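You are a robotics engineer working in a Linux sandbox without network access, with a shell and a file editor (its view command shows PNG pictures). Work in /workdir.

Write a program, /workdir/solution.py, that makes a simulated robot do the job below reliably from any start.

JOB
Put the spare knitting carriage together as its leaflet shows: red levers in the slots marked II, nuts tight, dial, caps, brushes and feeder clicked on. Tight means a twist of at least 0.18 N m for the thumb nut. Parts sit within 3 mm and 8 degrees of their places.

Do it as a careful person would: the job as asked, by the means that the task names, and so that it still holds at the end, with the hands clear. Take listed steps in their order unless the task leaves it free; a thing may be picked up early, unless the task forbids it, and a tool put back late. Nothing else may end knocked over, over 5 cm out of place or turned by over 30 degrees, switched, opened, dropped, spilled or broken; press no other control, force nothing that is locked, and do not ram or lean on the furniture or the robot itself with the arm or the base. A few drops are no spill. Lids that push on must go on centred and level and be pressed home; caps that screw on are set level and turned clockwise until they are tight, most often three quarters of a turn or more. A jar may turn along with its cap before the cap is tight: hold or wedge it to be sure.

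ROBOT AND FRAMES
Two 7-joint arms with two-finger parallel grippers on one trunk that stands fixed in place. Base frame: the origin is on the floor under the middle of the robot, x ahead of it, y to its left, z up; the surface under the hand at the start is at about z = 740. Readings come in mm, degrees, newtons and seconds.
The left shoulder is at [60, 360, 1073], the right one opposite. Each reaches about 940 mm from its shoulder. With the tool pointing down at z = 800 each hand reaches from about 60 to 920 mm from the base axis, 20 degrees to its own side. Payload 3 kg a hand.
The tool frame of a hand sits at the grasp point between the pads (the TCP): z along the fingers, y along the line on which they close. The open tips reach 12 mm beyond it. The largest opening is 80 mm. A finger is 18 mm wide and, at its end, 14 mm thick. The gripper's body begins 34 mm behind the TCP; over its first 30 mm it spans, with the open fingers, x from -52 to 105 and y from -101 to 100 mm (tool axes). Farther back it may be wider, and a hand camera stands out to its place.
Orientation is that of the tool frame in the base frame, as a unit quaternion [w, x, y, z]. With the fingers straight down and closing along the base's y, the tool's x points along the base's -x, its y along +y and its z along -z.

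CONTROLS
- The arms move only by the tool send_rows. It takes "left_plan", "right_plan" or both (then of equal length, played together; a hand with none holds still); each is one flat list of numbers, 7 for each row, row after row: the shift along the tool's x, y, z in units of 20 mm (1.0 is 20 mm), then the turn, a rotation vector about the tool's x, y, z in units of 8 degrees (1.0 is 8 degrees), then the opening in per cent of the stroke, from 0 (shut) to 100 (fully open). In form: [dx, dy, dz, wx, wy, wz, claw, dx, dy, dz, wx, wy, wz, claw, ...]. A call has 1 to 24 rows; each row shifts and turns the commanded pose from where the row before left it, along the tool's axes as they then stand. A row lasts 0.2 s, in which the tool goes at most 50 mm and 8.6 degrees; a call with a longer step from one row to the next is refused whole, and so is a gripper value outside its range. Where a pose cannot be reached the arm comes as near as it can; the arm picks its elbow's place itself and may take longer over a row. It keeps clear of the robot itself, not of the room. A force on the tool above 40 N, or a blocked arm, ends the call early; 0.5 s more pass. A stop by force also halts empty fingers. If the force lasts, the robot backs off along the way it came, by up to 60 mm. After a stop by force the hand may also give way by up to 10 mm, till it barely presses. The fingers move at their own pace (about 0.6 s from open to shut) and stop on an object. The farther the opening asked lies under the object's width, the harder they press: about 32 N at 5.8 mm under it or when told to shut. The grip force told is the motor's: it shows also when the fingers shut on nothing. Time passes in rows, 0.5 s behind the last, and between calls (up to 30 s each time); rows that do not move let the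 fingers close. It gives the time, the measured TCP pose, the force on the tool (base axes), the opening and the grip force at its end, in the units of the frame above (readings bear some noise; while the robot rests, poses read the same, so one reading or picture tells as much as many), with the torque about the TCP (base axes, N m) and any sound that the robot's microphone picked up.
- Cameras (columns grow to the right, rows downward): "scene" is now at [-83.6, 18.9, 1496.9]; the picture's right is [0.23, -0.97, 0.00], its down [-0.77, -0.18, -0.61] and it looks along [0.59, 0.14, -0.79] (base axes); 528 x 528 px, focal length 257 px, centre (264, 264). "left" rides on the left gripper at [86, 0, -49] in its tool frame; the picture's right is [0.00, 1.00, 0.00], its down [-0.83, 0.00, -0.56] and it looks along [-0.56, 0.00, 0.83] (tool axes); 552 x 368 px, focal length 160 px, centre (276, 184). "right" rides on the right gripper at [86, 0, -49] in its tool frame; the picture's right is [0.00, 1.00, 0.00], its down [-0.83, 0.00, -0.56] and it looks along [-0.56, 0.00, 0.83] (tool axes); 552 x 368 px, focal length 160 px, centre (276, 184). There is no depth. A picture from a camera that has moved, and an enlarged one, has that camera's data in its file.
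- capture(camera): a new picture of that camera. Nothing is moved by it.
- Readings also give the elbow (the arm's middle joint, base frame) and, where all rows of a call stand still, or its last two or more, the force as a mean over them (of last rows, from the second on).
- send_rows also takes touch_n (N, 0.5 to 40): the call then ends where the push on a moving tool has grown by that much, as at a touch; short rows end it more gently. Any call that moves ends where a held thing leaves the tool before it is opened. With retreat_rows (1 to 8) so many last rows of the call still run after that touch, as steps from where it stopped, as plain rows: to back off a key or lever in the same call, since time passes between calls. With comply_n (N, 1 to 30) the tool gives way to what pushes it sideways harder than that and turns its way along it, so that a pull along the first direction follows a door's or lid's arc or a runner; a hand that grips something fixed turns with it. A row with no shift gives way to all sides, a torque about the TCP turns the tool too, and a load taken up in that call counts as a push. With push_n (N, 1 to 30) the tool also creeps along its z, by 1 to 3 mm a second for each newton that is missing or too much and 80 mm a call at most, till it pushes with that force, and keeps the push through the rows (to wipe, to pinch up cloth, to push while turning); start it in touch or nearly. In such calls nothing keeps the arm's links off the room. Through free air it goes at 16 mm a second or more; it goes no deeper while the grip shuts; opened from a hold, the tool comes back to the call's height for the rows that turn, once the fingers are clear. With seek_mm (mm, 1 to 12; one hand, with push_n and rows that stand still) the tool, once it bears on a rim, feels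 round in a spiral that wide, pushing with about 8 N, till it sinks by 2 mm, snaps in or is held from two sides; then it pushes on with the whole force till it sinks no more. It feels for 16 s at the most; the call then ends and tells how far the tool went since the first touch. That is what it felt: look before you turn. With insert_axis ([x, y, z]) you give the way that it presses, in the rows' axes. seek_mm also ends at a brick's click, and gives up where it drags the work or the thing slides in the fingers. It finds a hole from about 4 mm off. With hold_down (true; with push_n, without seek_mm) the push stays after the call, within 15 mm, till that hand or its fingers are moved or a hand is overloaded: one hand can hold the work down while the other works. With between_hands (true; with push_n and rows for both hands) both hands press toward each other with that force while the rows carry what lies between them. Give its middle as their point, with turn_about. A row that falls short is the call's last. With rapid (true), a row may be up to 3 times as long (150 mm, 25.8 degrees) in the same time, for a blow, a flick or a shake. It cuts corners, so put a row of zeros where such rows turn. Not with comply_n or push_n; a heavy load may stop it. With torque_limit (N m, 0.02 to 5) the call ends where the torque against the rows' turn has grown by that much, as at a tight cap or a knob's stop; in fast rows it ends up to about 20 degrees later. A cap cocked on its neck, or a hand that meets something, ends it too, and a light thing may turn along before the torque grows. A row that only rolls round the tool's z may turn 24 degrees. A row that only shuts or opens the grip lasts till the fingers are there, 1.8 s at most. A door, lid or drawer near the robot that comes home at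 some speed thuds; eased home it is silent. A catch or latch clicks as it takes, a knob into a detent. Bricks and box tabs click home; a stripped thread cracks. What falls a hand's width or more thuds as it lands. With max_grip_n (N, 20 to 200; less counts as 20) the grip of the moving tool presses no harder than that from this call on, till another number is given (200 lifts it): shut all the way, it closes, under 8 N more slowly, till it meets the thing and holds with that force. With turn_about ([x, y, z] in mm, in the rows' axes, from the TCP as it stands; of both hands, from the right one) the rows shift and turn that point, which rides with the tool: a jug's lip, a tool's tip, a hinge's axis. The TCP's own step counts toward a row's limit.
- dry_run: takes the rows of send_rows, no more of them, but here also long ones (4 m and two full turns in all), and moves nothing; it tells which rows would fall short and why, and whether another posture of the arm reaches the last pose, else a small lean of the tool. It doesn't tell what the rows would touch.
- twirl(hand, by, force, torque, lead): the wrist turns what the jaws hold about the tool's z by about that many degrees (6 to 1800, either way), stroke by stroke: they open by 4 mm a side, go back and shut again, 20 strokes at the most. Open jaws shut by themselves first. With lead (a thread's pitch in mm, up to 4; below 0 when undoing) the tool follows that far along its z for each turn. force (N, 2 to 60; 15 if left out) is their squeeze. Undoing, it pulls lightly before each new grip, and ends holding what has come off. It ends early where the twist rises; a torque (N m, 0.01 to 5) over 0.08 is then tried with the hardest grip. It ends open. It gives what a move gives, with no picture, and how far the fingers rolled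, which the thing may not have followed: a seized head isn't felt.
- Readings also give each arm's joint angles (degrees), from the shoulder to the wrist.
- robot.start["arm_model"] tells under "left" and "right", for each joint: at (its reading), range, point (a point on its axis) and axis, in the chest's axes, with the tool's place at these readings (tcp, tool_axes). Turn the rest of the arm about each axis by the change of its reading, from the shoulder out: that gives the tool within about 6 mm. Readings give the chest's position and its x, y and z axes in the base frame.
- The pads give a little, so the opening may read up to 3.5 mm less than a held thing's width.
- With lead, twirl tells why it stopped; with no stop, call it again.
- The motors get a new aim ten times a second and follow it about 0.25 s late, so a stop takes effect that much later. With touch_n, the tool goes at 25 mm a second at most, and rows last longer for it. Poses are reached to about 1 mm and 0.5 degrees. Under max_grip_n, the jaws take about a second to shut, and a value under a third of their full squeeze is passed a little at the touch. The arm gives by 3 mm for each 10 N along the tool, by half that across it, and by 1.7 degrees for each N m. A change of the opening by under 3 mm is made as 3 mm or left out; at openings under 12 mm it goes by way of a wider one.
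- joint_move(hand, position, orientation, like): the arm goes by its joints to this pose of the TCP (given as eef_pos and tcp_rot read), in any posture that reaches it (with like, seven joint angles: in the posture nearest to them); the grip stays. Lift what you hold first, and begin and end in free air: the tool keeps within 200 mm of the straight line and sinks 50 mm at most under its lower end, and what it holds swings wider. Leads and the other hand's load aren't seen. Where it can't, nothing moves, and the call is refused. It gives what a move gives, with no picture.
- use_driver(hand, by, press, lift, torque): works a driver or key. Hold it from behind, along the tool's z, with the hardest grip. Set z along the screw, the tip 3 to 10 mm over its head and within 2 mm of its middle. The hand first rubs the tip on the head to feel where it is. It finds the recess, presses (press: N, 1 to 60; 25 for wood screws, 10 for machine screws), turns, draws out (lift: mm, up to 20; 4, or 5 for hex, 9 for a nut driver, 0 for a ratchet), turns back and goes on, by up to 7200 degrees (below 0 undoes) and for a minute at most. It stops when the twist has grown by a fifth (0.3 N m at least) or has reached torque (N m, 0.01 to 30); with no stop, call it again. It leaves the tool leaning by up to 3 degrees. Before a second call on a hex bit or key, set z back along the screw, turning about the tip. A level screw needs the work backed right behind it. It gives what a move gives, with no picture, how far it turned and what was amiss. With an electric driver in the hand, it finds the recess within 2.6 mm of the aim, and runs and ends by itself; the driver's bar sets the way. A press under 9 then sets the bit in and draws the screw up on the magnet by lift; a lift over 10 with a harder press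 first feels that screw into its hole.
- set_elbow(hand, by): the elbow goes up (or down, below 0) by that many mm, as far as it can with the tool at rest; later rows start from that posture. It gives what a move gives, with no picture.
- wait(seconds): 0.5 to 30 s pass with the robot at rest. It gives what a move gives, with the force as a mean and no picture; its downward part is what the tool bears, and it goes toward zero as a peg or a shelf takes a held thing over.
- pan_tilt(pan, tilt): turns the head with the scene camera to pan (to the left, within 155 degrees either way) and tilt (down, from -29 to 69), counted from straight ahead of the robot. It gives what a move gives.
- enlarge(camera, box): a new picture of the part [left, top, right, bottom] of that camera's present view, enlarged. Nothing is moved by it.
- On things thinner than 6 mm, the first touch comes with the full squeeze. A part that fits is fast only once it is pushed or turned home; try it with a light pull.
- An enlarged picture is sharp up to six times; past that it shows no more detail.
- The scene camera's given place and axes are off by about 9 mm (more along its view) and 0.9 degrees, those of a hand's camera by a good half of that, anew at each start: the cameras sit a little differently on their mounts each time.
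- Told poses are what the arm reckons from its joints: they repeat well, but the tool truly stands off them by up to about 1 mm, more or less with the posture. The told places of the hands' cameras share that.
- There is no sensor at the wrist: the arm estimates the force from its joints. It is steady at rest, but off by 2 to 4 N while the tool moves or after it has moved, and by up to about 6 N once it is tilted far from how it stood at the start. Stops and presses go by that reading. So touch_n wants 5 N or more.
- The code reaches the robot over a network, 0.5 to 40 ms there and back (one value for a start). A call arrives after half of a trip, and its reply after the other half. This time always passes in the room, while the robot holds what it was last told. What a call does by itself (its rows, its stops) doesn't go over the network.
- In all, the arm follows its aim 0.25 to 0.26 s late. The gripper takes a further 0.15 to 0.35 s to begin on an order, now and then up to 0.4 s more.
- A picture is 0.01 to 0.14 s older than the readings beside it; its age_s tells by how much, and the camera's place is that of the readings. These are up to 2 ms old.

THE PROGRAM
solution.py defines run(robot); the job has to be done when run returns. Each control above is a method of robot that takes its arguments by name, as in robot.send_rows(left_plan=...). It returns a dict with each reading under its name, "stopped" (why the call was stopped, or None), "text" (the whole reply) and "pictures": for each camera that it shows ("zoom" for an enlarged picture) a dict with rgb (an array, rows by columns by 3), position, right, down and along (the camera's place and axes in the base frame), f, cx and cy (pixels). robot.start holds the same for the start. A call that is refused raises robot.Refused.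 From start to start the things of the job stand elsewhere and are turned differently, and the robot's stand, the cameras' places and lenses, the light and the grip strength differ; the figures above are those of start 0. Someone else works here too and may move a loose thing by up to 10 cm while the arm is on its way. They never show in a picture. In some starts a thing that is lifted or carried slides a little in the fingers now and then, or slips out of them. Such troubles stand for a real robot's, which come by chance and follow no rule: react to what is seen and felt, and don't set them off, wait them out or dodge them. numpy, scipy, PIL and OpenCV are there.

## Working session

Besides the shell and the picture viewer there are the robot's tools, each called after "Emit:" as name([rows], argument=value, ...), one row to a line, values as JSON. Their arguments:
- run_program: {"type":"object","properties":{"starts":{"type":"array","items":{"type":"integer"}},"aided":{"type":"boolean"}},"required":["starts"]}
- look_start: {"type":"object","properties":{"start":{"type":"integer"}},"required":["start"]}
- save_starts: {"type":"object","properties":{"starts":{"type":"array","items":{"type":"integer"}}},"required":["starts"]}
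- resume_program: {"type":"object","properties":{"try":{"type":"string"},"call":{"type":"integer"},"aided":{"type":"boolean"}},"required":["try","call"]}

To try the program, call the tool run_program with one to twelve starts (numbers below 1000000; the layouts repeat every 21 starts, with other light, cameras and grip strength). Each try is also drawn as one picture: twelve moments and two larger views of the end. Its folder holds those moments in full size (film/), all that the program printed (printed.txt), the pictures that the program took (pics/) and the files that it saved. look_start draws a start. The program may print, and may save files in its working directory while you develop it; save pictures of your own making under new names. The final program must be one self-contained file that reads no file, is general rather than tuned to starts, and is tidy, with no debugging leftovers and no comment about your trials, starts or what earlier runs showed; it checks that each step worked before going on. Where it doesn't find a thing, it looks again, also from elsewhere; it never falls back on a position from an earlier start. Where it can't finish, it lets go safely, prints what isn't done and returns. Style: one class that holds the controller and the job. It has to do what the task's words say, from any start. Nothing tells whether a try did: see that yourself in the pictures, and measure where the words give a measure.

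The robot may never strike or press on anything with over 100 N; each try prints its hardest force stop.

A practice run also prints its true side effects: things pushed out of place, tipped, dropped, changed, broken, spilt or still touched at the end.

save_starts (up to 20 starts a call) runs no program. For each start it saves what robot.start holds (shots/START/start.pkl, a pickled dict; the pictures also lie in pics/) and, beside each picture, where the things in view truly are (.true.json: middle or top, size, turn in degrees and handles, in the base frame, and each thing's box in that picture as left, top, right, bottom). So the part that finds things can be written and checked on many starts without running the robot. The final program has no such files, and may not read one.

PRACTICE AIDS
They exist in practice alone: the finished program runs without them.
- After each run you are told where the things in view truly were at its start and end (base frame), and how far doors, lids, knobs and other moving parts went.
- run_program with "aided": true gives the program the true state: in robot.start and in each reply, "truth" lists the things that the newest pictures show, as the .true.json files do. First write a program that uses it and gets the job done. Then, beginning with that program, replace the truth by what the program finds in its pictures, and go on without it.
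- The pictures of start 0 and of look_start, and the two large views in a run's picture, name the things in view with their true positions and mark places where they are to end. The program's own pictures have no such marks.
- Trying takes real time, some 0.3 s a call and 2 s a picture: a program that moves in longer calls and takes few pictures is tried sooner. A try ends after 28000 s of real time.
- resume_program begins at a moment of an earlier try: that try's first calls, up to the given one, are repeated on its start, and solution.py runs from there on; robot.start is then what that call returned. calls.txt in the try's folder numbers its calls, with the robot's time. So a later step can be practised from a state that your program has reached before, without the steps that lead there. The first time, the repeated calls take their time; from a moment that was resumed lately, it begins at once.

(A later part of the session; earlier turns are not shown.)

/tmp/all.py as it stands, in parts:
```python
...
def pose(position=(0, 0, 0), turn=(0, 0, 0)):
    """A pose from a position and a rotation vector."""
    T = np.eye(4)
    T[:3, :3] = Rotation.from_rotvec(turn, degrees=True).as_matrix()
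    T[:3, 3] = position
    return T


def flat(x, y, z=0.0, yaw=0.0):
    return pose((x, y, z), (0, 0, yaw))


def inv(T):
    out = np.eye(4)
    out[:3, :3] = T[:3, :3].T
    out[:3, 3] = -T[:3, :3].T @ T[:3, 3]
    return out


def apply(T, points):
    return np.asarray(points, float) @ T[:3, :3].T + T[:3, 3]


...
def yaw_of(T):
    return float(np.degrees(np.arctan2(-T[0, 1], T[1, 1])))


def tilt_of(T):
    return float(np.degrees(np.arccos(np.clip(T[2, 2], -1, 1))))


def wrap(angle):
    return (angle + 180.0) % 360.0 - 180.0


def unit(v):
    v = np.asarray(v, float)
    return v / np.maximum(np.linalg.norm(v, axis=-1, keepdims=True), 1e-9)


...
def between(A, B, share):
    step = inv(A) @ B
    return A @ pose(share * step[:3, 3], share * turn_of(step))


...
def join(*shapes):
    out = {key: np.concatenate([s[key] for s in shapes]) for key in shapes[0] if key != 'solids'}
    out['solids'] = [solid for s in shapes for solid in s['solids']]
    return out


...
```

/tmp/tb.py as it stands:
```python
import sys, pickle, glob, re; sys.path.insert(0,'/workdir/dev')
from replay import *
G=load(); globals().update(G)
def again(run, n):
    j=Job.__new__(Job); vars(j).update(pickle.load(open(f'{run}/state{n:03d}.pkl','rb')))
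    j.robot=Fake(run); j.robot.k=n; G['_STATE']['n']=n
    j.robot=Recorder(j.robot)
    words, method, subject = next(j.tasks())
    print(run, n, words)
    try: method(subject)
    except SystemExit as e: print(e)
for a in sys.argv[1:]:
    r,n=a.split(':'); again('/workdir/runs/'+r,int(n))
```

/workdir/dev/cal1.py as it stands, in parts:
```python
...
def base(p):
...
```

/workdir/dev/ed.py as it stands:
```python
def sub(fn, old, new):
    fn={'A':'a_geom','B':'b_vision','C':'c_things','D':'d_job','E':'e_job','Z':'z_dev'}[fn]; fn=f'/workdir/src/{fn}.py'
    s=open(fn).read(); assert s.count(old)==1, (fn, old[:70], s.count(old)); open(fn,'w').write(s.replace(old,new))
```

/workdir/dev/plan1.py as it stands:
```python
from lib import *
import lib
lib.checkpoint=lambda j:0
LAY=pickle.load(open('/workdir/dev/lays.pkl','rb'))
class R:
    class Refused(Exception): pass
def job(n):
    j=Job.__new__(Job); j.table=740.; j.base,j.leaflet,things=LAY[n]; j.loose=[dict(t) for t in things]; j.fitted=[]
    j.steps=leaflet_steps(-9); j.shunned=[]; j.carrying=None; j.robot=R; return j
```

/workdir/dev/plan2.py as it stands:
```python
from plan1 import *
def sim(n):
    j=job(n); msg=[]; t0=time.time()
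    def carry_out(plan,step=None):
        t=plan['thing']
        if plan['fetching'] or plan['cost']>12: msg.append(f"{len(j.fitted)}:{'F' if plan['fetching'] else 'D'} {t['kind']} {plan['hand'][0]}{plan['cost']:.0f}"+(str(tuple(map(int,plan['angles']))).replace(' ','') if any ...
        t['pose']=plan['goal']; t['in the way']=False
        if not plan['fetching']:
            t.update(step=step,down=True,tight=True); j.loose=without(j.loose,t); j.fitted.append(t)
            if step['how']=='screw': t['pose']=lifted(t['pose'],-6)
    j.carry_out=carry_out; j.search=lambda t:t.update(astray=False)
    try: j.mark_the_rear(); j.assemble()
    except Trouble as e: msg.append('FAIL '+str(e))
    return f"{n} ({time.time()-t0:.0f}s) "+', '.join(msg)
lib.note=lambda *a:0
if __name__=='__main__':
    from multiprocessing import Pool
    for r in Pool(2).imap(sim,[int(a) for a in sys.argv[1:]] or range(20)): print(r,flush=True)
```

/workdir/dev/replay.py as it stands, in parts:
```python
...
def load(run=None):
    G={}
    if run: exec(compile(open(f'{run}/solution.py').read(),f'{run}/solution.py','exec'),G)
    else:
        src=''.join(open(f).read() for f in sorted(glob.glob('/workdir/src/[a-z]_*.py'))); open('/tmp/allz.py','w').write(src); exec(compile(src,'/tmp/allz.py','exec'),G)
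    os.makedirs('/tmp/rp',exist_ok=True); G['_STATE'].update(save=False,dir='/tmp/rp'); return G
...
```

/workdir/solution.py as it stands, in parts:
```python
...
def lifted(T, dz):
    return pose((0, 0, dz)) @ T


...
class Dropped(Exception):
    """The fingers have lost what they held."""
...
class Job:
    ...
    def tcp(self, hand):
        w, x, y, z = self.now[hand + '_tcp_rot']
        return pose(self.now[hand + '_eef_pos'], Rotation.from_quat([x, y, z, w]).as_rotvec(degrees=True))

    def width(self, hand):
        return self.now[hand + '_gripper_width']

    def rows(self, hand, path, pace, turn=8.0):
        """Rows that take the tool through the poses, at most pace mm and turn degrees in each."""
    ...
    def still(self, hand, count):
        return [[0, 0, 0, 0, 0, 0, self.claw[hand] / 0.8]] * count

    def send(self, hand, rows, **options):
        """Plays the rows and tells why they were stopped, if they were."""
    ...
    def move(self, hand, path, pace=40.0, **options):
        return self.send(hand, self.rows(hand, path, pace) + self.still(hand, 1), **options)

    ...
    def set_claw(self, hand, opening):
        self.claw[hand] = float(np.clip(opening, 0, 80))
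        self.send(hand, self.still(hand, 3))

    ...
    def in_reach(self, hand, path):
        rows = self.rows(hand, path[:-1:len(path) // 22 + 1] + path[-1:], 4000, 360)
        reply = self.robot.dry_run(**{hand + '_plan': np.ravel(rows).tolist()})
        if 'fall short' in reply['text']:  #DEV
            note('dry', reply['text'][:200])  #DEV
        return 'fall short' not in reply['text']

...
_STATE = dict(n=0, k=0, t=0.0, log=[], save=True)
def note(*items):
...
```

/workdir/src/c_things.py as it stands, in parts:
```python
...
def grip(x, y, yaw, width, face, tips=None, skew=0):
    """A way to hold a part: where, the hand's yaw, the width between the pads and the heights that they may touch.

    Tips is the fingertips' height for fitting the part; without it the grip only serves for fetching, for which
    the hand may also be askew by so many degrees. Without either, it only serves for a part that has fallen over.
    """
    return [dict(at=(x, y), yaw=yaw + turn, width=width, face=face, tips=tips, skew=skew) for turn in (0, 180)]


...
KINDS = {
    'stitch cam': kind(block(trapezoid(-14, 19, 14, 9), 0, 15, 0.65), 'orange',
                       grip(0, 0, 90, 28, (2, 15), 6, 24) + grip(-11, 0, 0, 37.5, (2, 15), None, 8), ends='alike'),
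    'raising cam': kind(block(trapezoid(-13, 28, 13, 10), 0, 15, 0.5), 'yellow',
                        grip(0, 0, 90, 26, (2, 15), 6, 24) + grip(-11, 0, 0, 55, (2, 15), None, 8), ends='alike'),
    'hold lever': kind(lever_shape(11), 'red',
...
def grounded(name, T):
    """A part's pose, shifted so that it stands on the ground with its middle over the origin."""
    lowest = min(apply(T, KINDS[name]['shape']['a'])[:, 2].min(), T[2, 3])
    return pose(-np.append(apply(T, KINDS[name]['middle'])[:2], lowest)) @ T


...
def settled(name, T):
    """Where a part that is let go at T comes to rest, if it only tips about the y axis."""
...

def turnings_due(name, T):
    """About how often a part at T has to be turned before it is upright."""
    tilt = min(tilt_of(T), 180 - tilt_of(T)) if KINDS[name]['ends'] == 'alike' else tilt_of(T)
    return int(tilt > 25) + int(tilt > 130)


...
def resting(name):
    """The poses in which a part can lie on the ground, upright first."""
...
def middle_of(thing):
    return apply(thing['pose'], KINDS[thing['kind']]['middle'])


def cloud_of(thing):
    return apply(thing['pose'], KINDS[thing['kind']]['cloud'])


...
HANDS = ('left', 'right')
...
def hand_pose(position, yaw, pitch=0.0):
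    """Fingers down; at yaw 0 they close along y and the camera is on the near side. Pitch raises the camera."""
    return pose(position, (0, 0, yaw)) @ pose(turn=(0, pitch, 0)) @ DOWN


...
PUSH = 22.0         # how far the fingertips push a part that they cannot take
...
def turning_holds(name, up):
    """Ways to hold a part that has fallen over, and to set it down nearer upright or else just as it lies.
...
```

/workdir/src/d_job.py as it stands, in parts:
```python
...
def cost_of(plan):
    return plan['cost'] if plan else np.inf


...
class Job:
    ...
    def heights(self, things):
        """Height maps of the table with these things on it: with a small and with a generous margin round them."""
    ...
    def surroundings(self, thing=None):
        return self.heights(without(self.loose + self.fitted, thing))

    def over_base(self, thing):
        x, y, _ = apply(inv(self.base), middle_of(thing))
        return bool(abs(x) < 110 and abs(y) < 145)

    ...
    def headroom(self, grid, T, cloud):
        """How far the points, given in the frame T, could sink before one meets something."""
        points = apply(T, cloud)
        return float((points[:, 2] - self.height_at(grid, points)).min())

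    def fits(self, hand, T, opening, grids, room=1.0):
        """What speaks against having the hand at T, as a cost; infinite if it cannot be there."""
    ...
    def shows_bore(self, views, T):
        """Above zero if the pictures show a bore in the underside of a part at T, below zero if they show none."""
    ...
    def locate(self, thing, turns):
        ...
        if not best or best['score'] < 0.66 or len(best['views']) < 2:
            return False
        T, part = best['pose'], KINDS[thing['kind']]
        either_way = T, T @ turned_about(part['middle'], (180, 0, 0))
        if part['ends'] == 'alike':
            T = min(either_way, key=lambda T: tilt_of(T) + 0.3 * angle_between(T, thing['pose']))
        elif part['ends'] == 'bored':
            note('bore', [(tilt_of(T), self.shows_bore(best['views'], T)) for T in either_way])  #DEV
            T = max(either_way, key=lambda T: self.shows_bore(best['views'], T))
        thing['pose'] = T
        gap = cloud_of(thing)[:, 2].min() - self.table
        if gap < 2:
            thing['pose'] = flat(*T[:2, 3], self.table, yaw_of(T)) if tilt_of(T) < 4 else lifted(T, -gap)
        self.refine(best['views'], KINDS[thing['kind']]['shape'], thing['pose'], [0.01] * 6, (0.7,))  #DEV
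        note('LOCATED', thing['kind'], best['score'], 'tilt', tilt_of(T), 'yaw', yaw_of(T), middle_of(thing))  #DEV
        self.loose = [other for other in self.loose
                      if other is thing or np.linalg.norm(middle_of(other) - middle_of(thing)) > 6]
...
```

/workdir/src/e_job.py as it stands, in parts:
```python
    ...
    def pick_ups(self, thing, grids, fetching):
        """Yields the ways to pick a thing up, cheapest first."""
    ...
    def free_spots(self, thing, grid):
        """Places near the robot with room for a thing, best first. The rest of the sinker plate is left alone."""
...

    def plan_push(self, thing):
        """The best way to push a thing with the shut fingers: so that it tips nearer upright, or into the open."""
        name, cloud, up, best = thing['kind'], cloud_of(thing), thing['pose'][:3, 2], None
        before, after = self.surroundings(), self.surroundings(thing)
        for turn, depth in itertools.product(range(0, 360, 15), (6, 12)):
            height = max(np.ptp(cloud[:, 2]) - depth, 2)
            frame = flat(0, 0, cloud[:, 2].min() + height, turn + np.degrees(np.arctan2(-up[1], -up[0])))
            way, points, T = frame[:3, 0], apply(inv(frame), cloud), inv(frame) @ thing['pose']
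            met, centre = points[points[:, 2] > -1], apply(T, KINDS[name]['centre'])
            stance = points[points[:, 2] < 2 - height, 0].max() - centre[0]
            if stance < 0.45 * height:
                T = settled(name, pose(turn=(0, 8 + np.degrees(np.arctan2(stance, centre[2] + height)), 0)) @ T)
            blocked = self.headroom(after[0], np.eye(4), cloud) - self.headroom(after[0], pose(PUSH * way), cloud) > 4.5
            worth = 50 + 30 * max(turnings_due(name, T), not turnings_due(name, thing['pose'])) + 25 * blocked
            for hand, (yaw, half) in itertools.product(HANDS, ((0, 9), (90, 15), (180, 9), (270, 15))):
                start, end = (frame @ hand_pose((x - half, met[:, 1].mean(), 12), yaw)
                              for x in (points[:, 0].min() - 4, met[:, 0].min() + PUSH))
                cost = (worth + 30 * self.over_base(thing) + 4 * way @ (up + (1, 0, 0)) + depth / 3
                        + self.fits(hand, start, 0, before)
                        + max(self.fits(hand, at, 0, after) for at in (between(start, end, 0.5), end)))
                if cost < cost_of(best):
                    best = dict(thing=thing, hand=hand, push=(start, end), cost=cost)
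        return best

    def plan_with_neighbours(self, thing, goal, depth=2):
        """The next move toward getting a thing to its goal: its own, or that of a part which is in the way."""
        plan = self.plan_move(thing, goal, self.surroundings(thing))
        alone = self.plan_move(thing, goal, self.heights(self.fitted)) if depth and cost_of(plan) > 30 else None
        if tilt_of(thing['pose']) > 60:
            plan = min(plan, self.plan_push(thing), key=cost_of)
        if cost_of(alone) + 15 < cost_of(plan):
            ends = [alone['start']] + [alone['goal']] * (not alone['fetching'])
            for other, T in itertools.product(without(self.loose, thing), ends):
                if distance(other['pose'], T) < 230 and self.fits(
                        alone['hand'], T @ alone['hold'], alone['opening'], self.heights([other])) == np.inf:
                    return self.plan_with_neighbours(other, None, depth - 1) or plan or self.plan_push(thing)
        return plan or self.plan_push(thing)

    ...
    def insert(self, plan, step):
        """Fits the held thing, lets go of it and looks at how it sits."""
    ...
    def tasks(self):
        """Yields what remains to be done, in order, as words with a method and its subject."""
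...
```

```bash
cd /workdir; ls runs/028_start23/state7[1-9]*; python3 /tmp/tb.py 028_start27:710 028_start28:1613 028_start26:196 028_start23:716 2>&1 | grep -v "  start" | cut -c1-220
```

```text
runs/028_start23/state716.pkl
runs/028_start23/state747.pkl
runs/028_start23/state769.pkl
runs/028_start23/state798.pkl
/workdir/runs/028_start27 710 find the cap
717 1281s leads cap [[0.96 0.10 591.14 221.00 770.89] [0.56 26.80 690.01 352.23 778.04] [0.45 74.40 677.61 220.06 778.31] [0.14 0.00 668.56 323.91 752.57]]
720 1292s leads cap [[0.97 0.38 590.65 221.40 771.87]]
724 1301s leads cap [[0.94 0.13 590.88 221.43 771.51]]
724 1301s bore [[0.13 0.00] [179.87 3.07]]
724 1301s LOCATED cap 0.94 tilt 179.87 yaw -139.05 [590.88 221.43 771.51]
/workdir/runs/028_start28 1613 find the cap
1620 3276s leads cap [[0.62 93.06 473.69 204.65 744.87] [0.52 89.49 615.11 250.33 790.47] [0.45 97.79 627.67 15.99 765.33] [0.35 65.01 592.79 75.23 783.82]]
1624 3288s leads cap [[0.93 88.48 474.12 204.00 749.45] [0.44 88.78 613.73 249.41 792.48]]
1628 3298s leads cap [[0.93 86.69 474.15 203.91 749.72]]
1628 3298s bore [[86.53 0.01] [93.47 -0.05]]
1628 3298s LOCATED cap 0.93 tilt 86.53 yaw 139.28 [474.13 203.91 750.19]
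/workdir/runs/028_start26 196 check the stitch cam
205  397s leads stitch cam [[1.05 0.76 631.99 114.80 770.07] [1.04 0.78 631.70 114.92 770.70]]
209  410s leads stitch cam [[1.03 5.19 632.68 114.80 768.88] [0.91 1.88 632.64 114.72 768.96]]
214  423s leads stitch cam [[1.01 2.13 632.50 114.79 769.05] [0.65 1.89 632.65 114.72 768.95]]
214  423s LOCATED stitch cam 1.01 tilt 2.13 yaw 0.23 [632.50 114.79 769.05]
/workdir/runs/028_start23 716 find the cap
723 1275s leads cap [[0.69 82.71 731.81 201.27 792.45] [0.67 83.89 691.89 204.01 771.11] [0.62 84.54 660.10 200.64 780.79] [0.47 20.84 724.12 100.38 773.15]]
725 1285s joints [690.90 199.10 920.20] [729.84 196.68 919.98] [16.00 27.50 -1.90 103.20 1.10 49.60 79.60]
Traceback (most recent call last):
  File "/tmp/tb.py", line 13, in <module>
    r,n=a.split(':'); again('/workdir/runs/'+r,int(n))
                      ~~~~~^^^^^^^^^^^^^^^^^^^^^^^^^^^
  File "/tmp/tb.py", line 10, in again
    try: method(subject)
         ~~~~~~^^^^^^^^^
  File "/tmp/allz.py", line 1447, in search
    if self.locate(thing, (0, 80, -80)) or self.locate(thing, (-110, -35, 45)):
       ~~~~~~~~~~~^^^^^^^^^^^^^^^^^^^^^
  File "/tmp/allz.py", line 1414, in locate
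    hand = self.look_over(middle_of(leads[0] if leads else thing), turn)
  File "/tmp/allz.py", line 1352, in look_over
    self.travel(hand, T)
    ~~~~~~~~~~~^^^^^^^^^
  File "/tmp/allz.py", line 1138, in travel
    raise Trouble(f'the {hand} hand did not arrive ({stopped})')
Trouble: the left hand did not arrive (the arm fell short)
```

```bash
cd /workdir/dev; python3 - <<'E'
from ed import sub
sub('D', '''            T = max(either_way, key=lambda T: self.shows_bore(best['views'], T))''',
'''            T = max(either_way, key=lambda T: self.shows_bore(best['views'], T) + 0.1 * (inv(T) @ thing['pose'])[2, 2])''')
E
cat > t_state.py <<'E'
"""python3 dev/t_state.py RUN:N ...: what the planner would do in a saved state."""
import sys, pickle, glob, time; sys.path.insert(0,'/workdir/dev')
from replay import *
G=load(); globals().update(G)
for a in sys.argv[1:]:
    r,n=a.split(':')
    j=Job.__new__(Job); vars(j).update(pickle.load(open(f'/workdir/runs/{r}/state{int(n):03d}.pkl','rb')))
    def show(plan, step=None):
        t=plan['thing']; print('  ', t['kind'], 'tilt', round(tilt_of(t['pose'])), apply(inv(j.base), middle_of(t)).round(), plan['hand'], 'cost', round(plan['cost']), end=' ')
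        if 'push' in plan: print('PUSH', unit((plan['push'][1]-plan['push'][0])[:3,3]), 'up', t['pose'][:3,2])
        else: print('fetch' if plan['fetching'] else 'fit', np.round(plan['angles']), 'to', plan['goal'][:3,3].round(), 'yaw change', round(wrap(yaw_of(plan['goal']@plan['hold'])-yaw_of(plan['start']@plan['hold']))))
    j.carry_out=show
    words, method, subject = next(j.tasks()); print(a, words); t0=time.time()
    try: method(subject)
    except (Trouble, AttributeError) as e: print('  ', repr(e))
    print('   time', round(time.time()-t0,1))
E
python3 t_state.py 028_start24:228 028_start24:306 028_start24:337 028_start24:406 028_start30:250 028_start30:415 028_start30:472 028_start30:593 028_start39:254 028_start34:115 028_start34:136 028_start23:92 028_start28:671 028_start28:1520
```

```text
028_start24:228 clear away the hold lever
   hold lever tilt 91 [-40.  13.   5.] left cost 120 PUSH [-0.04 -1.    0.  ] up [ 0.88  0.47 -0.02]
   time 1.8
028_start24:306 fit a hold lever
   hold lever tilt 90 [ 141. -279.  -16.] right cost 71 fetch [ 0.  0. 91. 90. 56. 14.] to [ 681. -137.  746.] yaw change 0
   time 2.4
028_start24:337 fit a hold lever
   hold lever tilt 93 [-166.  -47.  -16.] left cost 58 fetch [-28.  48. -17.   0.  13.  14.] to [446. 140. 741.] yaw change 35
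   time 2.3
028_start24:406 fit a hold lever
   brush tilt 0 [  28. -187.  -13.] left cost 16 fetch [0 0 0] to [645. -80. 740.] yaw change 0
   time 2.7
028_start30:250 clear away the hold lever
   hold lever tilt 151 [-47.  89.   2.] left cost 110 PUSH [-0.65  0.76  0.  ] up [-0.43 -0.21 -0.88]
   time 0.9
028_start30:415 fit a hold lever
   hold lever tilt 140 [-83. 178. -16.] left cost 80 PUSH [-0.99 -0.16  0.  ] up [-0.07 -0.64 -0.77]
   time 1.5
028_start30:472 fit a hold lever
   hold lever tilt 92 [  7. 200. -16.] left cost 77 PUSH [-0.94 -0.35  0.  ] up [ 0.91 -0.41 -0.04]
   time 0.9
028_start30:593 fit a hold lever
   hold lever tilt 92 [ 13. 215. -16.] left cost 77 PUSH [-0.99 -0.17  0.  ] up [ 0.82 -0.58 -0.04]
   time 1.2
028_start39:254 clear away the hold lever
   hold lever tilt 92 [-76. -42.   5.] right cost 128 PUSH [ 0.31 -0.95  0.  ] up [-0.2  -0.98 -0.04]
   time 1.2
028_start34:115 fit a raising cam
   raising cam tilt 90 [133. -75.  -9.] left cost 99 PUSH [-0.04  1.    0.  ] up [ 0.98 -0.22 -0.  ]
   time 0.5
028_start34:136 fit a raising cam
   Trouble('the fingers cannot get at the raising cam')
   time 0.7
028_start23:92 fit a stitch cam
   stitch cam tilt 0 [-125. -257.  -14.] left cost 6 fit [0 0 0] to [683. 136. 762.] yaw change 173
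   time 1.7
028_start28:671 fit a slip lever
   slip lever tilt 90 [  95. -199.  -15.] right cost 70 fetch [ 0.  0. 90. 90. 56. 14.] to [ 692. -121.  748.] yaw change 0
   time 1.8
028_start28:1520 fit a handle
   handle tilt 107 [ 33. 186.  -3.] left cost 78 fetch [   0.    0. -108.   95.   28.   14.] to [668. 411. 763.] yaw change 0
   time 1.9
```

```bash
cd /workdir/dev; python3 - <<'E'
from ed import sub
sub('E', '''            worth = 50 + 30 * max(turnings_due(name, T), not turnings_due(name, thing['pose'])) + 25 * blocked
''', '''            due = turnings_due(name, T)
            worth = 50 + 30 * due + 45 * (due >= turnings_due(name, thing['pose'])) + 25 * blocked
''')
sub('C', '''            + [(0, 48), (15, -28), (0, -28), (0, 0)])''', '''            + [(0, 48), (15, -28), (0, -28)] + [(pitch, pitch) for pitch in (0, 15, -15, 28, -28, 44)])''')
sub('C', '''                    + 60 / bite + 50 / way['width'] + 0.5 * abs(gap - 14))''', '''                    + 0.05 * abs(take) + 60 / bite + 50 / way['width'] + 0.5 * abs(gap - 14))''')
E
python3 t_state.py 028_start24:228  028_start30:250 028_start30:472 028_start30:593 028_start39:254 
cat > /tmp/d30.py <<'E'
import sys, pickle; sys.path.insert(0,'/workdir/dev')
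from replay import load
G=load(); globals().update(G)
j=Job.__new__(Job); vars(j).update(pickle.load(open('/workdir/runs/028_start30/state472.pkl','rb')))
t=[t for t in j.loose if t['kind']=='hold lever'][0]
grids=j.surroundings(t)
for w in itertools.islice(j.pick_ups(t,grids,True),5): print(w['hand'], round(w['cost']), np.round(w['angles']))
for name,hand,spot in (('hold lever','left',(600,450)),('hold lever','left',(450,140)),('hold lever','left',(450,450)),('hold lever','right',(650,-130)),('hold lever','left',(700,400))):
    T0=resting(name)[1]
    ws=[w for w in turning_holds(name,tuple(T0[2,:3].round(2))) if tilt_of(w['rest'])<5 and w['angles'][-1]==14]
    g=j.heights([])
    print(hand, spot, ' '.join(''.join('x' if j.fits(hand,flat(*spot,j.table,yaw)@T0@w['hold'],w['opening'],g)<np.inf else '.' for yaw in range(0,360,15))+str(w['angles'][:2]) for w in ws))
E
python3 /tmp/d30.py
```

```text
028_start24:228 clear away the hold lever
   hold lever tilt 91 [-40.  13.   5.] right cost 84 fetch [-15. -15.  91.  90.  25.   8.] to [456. 138. 746.] yaw change 0
   time 2.1
028_start30:250 clear away the hold lever
   hold lever tilt 151 [-47.  89.   2.] left cost 110 PUSH [-0.65  0.76  0.  ] up [-0.43 -0.21 -0.88]
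   time 1.2
028_start30:472 fit a hold lever
   hold lever tilt 92 [  7. 200. -16.] left cost 122 PUSH [-0.94 -0.35  0.  ] up [ 0.91 -0.41 -0.04]
   time 1.0
028_start30:593 fit a hold lever
   hold lever tilt 92 [ 13. 215. -16.] left cost 86 fetch [15. 15. 92. 90. 26. 14.] to [684. 434. 747.] yaw change 80
   time 1.6
028_start39:254 clear away the hold lever
   hold lever tilt 92 [-76. -42.   5.] right cost 173 PUSH [ 0.31 -0.95  0.  ] up [-0.2  -0.98 -0.04]
   time 1.4
left (600, 450) xxxxxxxxxx............xx(48, -28) xxxxxxxxxxxx..x.........(-28, 48)
left (450, 140) ...xxxx......xxxxxxxxx..(48, -28) ....xxxx.....xxxxx...x..(-28, 48)
left (450, 450) xxxxxxxxxx......xxxxxxxx(48, -28) xxxxxxxxxx......xxxx....(-28, 48)
right (650, -130) ....xxxxxxxx....xxxxxxx.(48, -28) xxxx...xxxxxxxxxxxxxxxxx(-28, 48)
left (700, 400) ........................(48, -28) ........................(-28, 48)
```

```bash
cd /workdir/dev; python3 - <<'E'
s=open('/workdir/src/e_job.py').read()
a,b=s.index('    def plan_push'), s.index('    def plan_with_neighbours')
s=s[:a]+'''    def plan_push(self, thing):
        """The best way to push a thing with the shut fingers: so that it tips nearer upright, or into the open."""
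        name, cloud, up, best = thing['kind'], cloud_of(thing), thing['pose'][:3, 2], None
        before, after = self.surroundings(), self.surroundings(thing)
        outward = unit(next(iter(self.free_spots(thing, after[1])), (0, 0)) - middle_of(thing)[:2])
        for turn, depth in itertools.product(range(0, 360, 15), (6, 12)):
            height = max(np.ptp(cloud[:, 2]) - depth, 2)
            frame = flat(0, 0, cloud[:, 2].min() + height, turn + np.degrees(np.arctan2(-up[1], -up[0])))
            way, points = frame[:3, 0], apply(inv(frame), cloud)
            met = points[points[:, 2] > -1]
            due = turnings_due(name, pushed(name, inv(frame) @ thing['pose'], height))
            blocked = self.headroom(after[0], np.eye(4), cloud) - self.headroom(after[0], pose(PUSH * way), cloud) > 4.5
            if due < turnings_due(name, thing['pose']):
                effort = 50 + 30 * due + 4 * way @ up - 2 * way[:2] @ outward
            else:
                effort = 105 + 30 * due - 12 * way[:2] @ outward
            for hand, yaw, pitch in itertools.product(HANDS, (0, 90, 180, 270), (0, -18, 18)):
                start, end = (frame @ hand_pose((x - (15 if yaw % 180 else 9), met[:, 1].mean(), 0), yaw, pitch)
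                              @ pose((0, 0, -12)) for x in (points[:, 0].min() - 4, met[:, 0].min() + PUSH))
                cost = effort + 25 * blocked + 30 * self.over_base(thing) + depth / 3 + abs(pitch) / 3
                if cost < cost_of(best):
                    cost += self.fits(hand, start, 0, before) + max(
                        self.fits(hand, T, 0, after) for T in (between(start, end, 0.5), end))
                if cost < cost_of(best):
                    best = dict(thing=thing, hand=hand, push=(start, end), cost=cost)
        return best

'''+s[b:]
open('/workdir/src/e_job.py','w').write(s)
from ed import sub
sub('C', '''def turnings_due(name, T):''', '''def pushed(name, T, height):
    """How a part at T lies after a push along x at this height over the ground: it slides or else tips over."""
    T = grounded(name, T)
    points, (x, _, z) = apply(T, KINDS[name]['cloud']), apply(T, KINDS[name]['centre'])
    stance = points[points[:, 2] < 2, 0].max() - x
    return T if stance > 0.45 * height else settled(name, pose(turn=(0, np.degrees(np.arctan2(stance, z)) + 8, 0)) @ T)


def turnings_due(name, T):''')
E
python3 t_state.py 028_start30:250 028_start30:415 028_start30:472 028_start39:254 028_start34:115 028_start34:136 028_start23:92; cat x_side.py
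```

```text
028_start30:250 clear away the hold lever
   hold lever tilt 151 [-47.  89.   2.] left cost 112 PUSH [-0.65  0.76  0.  ] up [-0.43 -0.21 -0.88]
   time 1.7
028_start30:415 fit a hold lever
   hold lever tilt 140 [-83. 178. -16.] left cost 82 PUSH [ 0.81 -0.59  0.  ] up [-0.07 -0.64 -0.77]
   time 1.7
028_start30:472 fit a hold lever
   hold lever tilt 92 [  7. 200. -16.] left cost 127 PUSH [-0.94 -0.35  0.  ] up [ 0.91 -0.41 -0.04]
   time 0.6
028_start39:254 clear away the hold lever
   hold lever tilt 92 [-76. -42.   5.] right cost 180 PUSH [ 0.31 -0.95  0.  ] up [-0.2  -0.98 -0.04]
   time 1.8
028_start34:115 fit a raising cam
   raising cam tilt 90 [133. -75.  -9.] left cost 149 PUSH [ 0.04 -1.    0.  ] up [ 0.98 -0.22 -0.  ]
   time 0.8
028_start34:136 fit a raising cam
   raising cam tilt 90 [137. -54.  -9.] left cost 106 PUSH [ 0.99 -0.14  0.  ] up [ 0.99 -0.14 -0.  ]
   time 0.5
028_start23:92 fit a stitch cam
   stitch cam tilt 0 [-125. -257.  -14.] left cost 6 fit [0 0 0] to [683. 136. 762.] yaw change 173
   time 0.9
def assemble(self):
    h='left'; self.claw[h]=60
    for y,yaws in ((43,(-90,)),(-43,(80,-90))):
        for yaw in yaws:
            for pitch,dz in ((-12,60),(25,50)):
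                T=hand_pose(apply(self.base,(-62,y,dz)),yaw,pitch)
                while self.headroom(self.heights()[1],T,hand_cloud(60))<5: T=lifted(T,5)
                try: self.travel(h,T)
                except Trouble as e: note('TROUBLE',e); continue
                v=self.photograph(h,apply(self.base,[(-85,y,0),(-54,y,0),(-71,y,28)]),6)
                cv2.imwrite(f'side{_STATE["n"]}.png',np.clip(v['rgb'],0,255).astype(np.uint8)[...,::-1])
                for z in (2,7):
                    P,s=self.refine([v],KINDS['nut']['shape'],self.base@flat(-71,y,z),(.6,.6,2,.5,.5,1),(2,1.2,.8))
                    note('nut',y,z,(inv(self.base)@P)[:3,3],s)
    r=self.robot.dry_run(left_plan=[0,0,-2,0,0,0,50,0,0,-40,0,0,0,50,0,0,40,0,0,0,50]); note({k:v for k,v in r.items() if k!='pictures'})
    r=self.robot.dry_run(left_plan=[0,0,-2,0,0,0,50]); note({k:v for k,v in r.items() if k!='pictures'})
    self.park(h); self.robot.capture(camera='scene')
Job.assemble=assemble
```

```bash
cd /workdir/dev; python3 - <<'E'
from ed import sub
sub('E', '''            due = turnings_due(name, pushed(name, inv(frame) @ thing['pose'], height))
            blocked = self.headroom(after[0], np.eye(4), cloud) - self.headroom(after[0], pose(PUSH * way), cloud) > 4.5
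            if due < turnings_due(name, thing['pose']):
                effort = 50 + 30 * due + 4 * way @ up - 2 * way[:2] @ outward
            else:
                effort = 105 + 30 * due - 12 * way[:2] @ outward
''', '''            due_then = turnings_due(name, pushed(name, inv(frame) @ thing['pose'], height))
            blocked = self.headroom(after[0], np.eye(4), cloud) - self.headroom(after[0], pose(PUSH * way), cloud) > 4.5
            if due_then < due and not blocked:
                effort = 50 + 30 * due_then + 4 * way @ up - 2 * way[:2] @ outward
            else:
                effort = 105 + 30 * due + 25 * blocked - 12 * way[:2] @ outward
''')
sub('E', "cost = effort + 25 * blocked + 30 *", "cost = effort + 30 *")
sub('E', '''        before, after = self.surroundings(), self.surroundings(thing)
        outward''', '''        before, after, due = self.surroundings(), self.surroundings(thing), turnings_due(name, thing['pose'])
        outward''')
E
python3 t_state.py 028_start30:250 028_start34:136; (timeout 560 python3 plan2.py 2>&1 | tail -24 | cut -c1-200)
```

```text
028_start30:250 clear away the hold lever
   hold lever tilt 151 [-47.  89.   2.] left cost 112 PUSH [-0.65  0.76  0.  ] up [-0.43 -0.21 -0.88]
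   time 1.9
028_start34:136 fit a raising cam
   raising cam tilt 90 [137. -54.  -9.] left cost 145 PUSH [-0.14 -0.99  0.  ] up [ 0.99 -0.14 -0.  ]
   time 0.8
0 (12s) 19:F brush r47(-28,-14,0)
1 (15s) 6:F slip lever r52(-28,0,-32), 8:F tripper r23, 11:D handle l16(-8,0,0), 16:F nut r16, 19:D brush r14(-8,0,0)
2 (16s) 3:F hold lever l29(28,0,8), 4:F hold lever r34(37,0,8), 8:D tripper r23(-16,0,0), 11:F handle l35(-28,21,0), 13:F cap l28(0,0,0,9,0)
3 (11s) 8:D tripper r22(16,0,0), 10:F dial r29(-28,0,0), 11:F handle l30(-15,-21,0)
4 (16s) 0:F nut l25, 3:F hold lever r21(-15,0,0), 4:F hold lever l28(0,0,0,14,0), 5:F slip lever r16, 10:F dial r37(-28,-7,0), 11:F handle l26(0,21,0)
5 (13s) 0:F nut l17, 1:F stitch cam l31(0,7,0), 2:D raising cam l14, 16:F nut r21(-15,0,0)
6 (11s) 8:D tripper l23(16,0,0), 11:F handle l25(0,21,0), 17:F feeder r57(37,0,0,7,0)
7 (10s) 1:F stitch cam r38(-28,-7,0), 2:D raising cam l14, 6:D slip lever r23(-16,0,0), 8:D tripper r19(8,0,0), 11:F handle l23(0,14,0)
8 (10s) 2:D raising cam l12, 3:F hold lever r16, 11:F handle l23(0,14,0)
9 (13s) 1:D stitch cam l16(-8,0,0), 6:F slip lever r38(28,0,24), 11:F handle l33(28,14,0)
10 (11s) 4:D hold lever r24(-16,0,0), 5:D slip lever r17(-8,0,0), 6:F slip lever r67(-28,-14,-32), 19:D brush r23(-16,0,0)
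11 (9s) 2:F raising cam l44(-15,0,0,6,-5), 2:D raising cam l13, 8:F tripper r17, 8:D tripper l20(16,0,0), 16:F nut r25(-28,0,0), 18:D brush r19(-16,0,0), 19:D brush r23(-16,0,0)
12 (9s) 0:F brush l17, 2:D raising cam l13, 9:F ring r40(-28,0,0)
13 (10s) 1:D stitch cam l15(8,0,0), 2:D raising cam l22, 4:F hold lever r25(-28,0,0), 9:F ring r20, 10:F dial r24(-28,0,0), 11:F handle l28(0,21,0), 12:D cap l20(-16,0,0), 13:D cap l21(-8,0,0), 16:F n
14 (10s) 2:D raising cam l12, 8:F tripper r16, 11:F handle l37(-15,-28,0), 12:F cap r16, 19:D brush r16(-16,0,0)
15 (17s) 3:F hold lever r17, 8:D tripper r17(-8,0,0), 10:F dial r34(44,0,0), 12:F cap r20, 13:D cap r25(16,0,0), 17:F feeder r81(50,0,0,6,0), 19:D brush r17(-8,0,0)
16 (11s) 4:F hold lever r43(44,0,-8), 8:F tripper l27(0,0,-8), 11:F handle l36(-15,-35,0), 13:D cap r17(-16,0,0), 16:F nut r24(-28,0,0), 18:D brush r22(-16,0,0)
17 (8s) 6:D slip lever r15(-8,0,0), 11:D handle l21(-16,0,0), 12:F cap r25(-28,0,0), 13:F cap r25(-28,0,0), 17:F feeder r26(0,0,0,11,0)
18 (7s) 0:F nut l17, 0:F stitch cam r27(0,-7,0), 1:F stitch cam r34(-28,0,8), 2:D raising cam l12, 8:D tripper r22(-16,0,0), 11:D handle l20(-16,0,0)
19 (4s) 2:F raising cam r17, 3:F hold lever r16, 8:F tripper r16, 11:F handle l39(-28,0,-8), 16:F nut r28(-28,0,0), 17:D feeder r21(-16,0,0)
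```

```bash
cd /workdir
cat > dev/x_drop.py <<'E'
_STATE['limit'] = 4500
_RNG = dict()


def inject(job, hand, path, load):
    """Practice only: lets the part go on its way, to try the recovery."""
    rng = _RNG.setdefault('rng', np.random.default_rng(int(abs(job.base[0, 3] * 1e4)) % 100000 + SEED))
    if not load or load.get('injected') or len(path) < 8 or rng.random() > CHANCE.get(load['kind'], 0.5):
        return
    load['injected'] = True
    k = max(3, int(len(path) * rng.uniform(0.55, 1.0)) - 3)
    up, pitch = rng.uniform(5, 25), rng.uniform(-22, 22)
    big = KINDS[load['kind']]['size'] > 100
    bent = [lifted(T, up) @ pose(turn=(0, pitch * (0.3 if big else 1), 0)) for T in path[k:k + 5]]
    if not job.in_reach(hand, path[:k] + bent):
        return
    job.move(hand, path[:k:2] + [lifted(path[k], up), bent[0]], 25)
    note('INJECT', load['kind'], 'at', apply(inv(job.base), job.tcp(hand)[:3, 3]), 'pitch', pitch)
    job.claw[hand] = min(80, job.width(hand) + 10)
    job.send(hand, job.still(hand, 1) + job.rows(hand, bent[1:], 25))
    job.set_claw(hand, 0)
    raise Dropped('injected')


SEED, CHANCE = 0, {'cover': 0.3, 'ring': 0.3, 'sinker plate': 0.4}
E
cat dev/build.py; python3 dev/build.py dev dev/x_drop.py; python3 -c "import ast;ast.parse(open('solution.py').read())"
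```

```text
import glob, sys, re
final = len(sys.argv) > 1 and sys.argv[1] == 'final'
src = ''.join(open(f).read() for f in sorted(glob.glob('/workdir/src/[a-y]_*.py')))
if final:
    src = ''.join(l for l in src.splitlines(True) if not l.rstrip().endswith('#DEV'))
    src = re.sub(r'\n\n\n(?=[ ])', '\n\n', src)
else:
    src += open('/workdir/src/z_dev.py').read()
    for extra in sys.argv[2:]:
        if extra.endswith('.pkl'): src += f"\nRESUME = ({int(re.findall(r'state(\d+)', extra)[0])}, '{open(extra, 'rb').read().hex()}')\n"
        else: src += '\n\n' + open(extra).read()
compile(src, 'solution.py', 'exec')
open('/workdir/solution.py', 'w').write(src)
print(len(src.splitlines()), 'lines')
2234 lines
```

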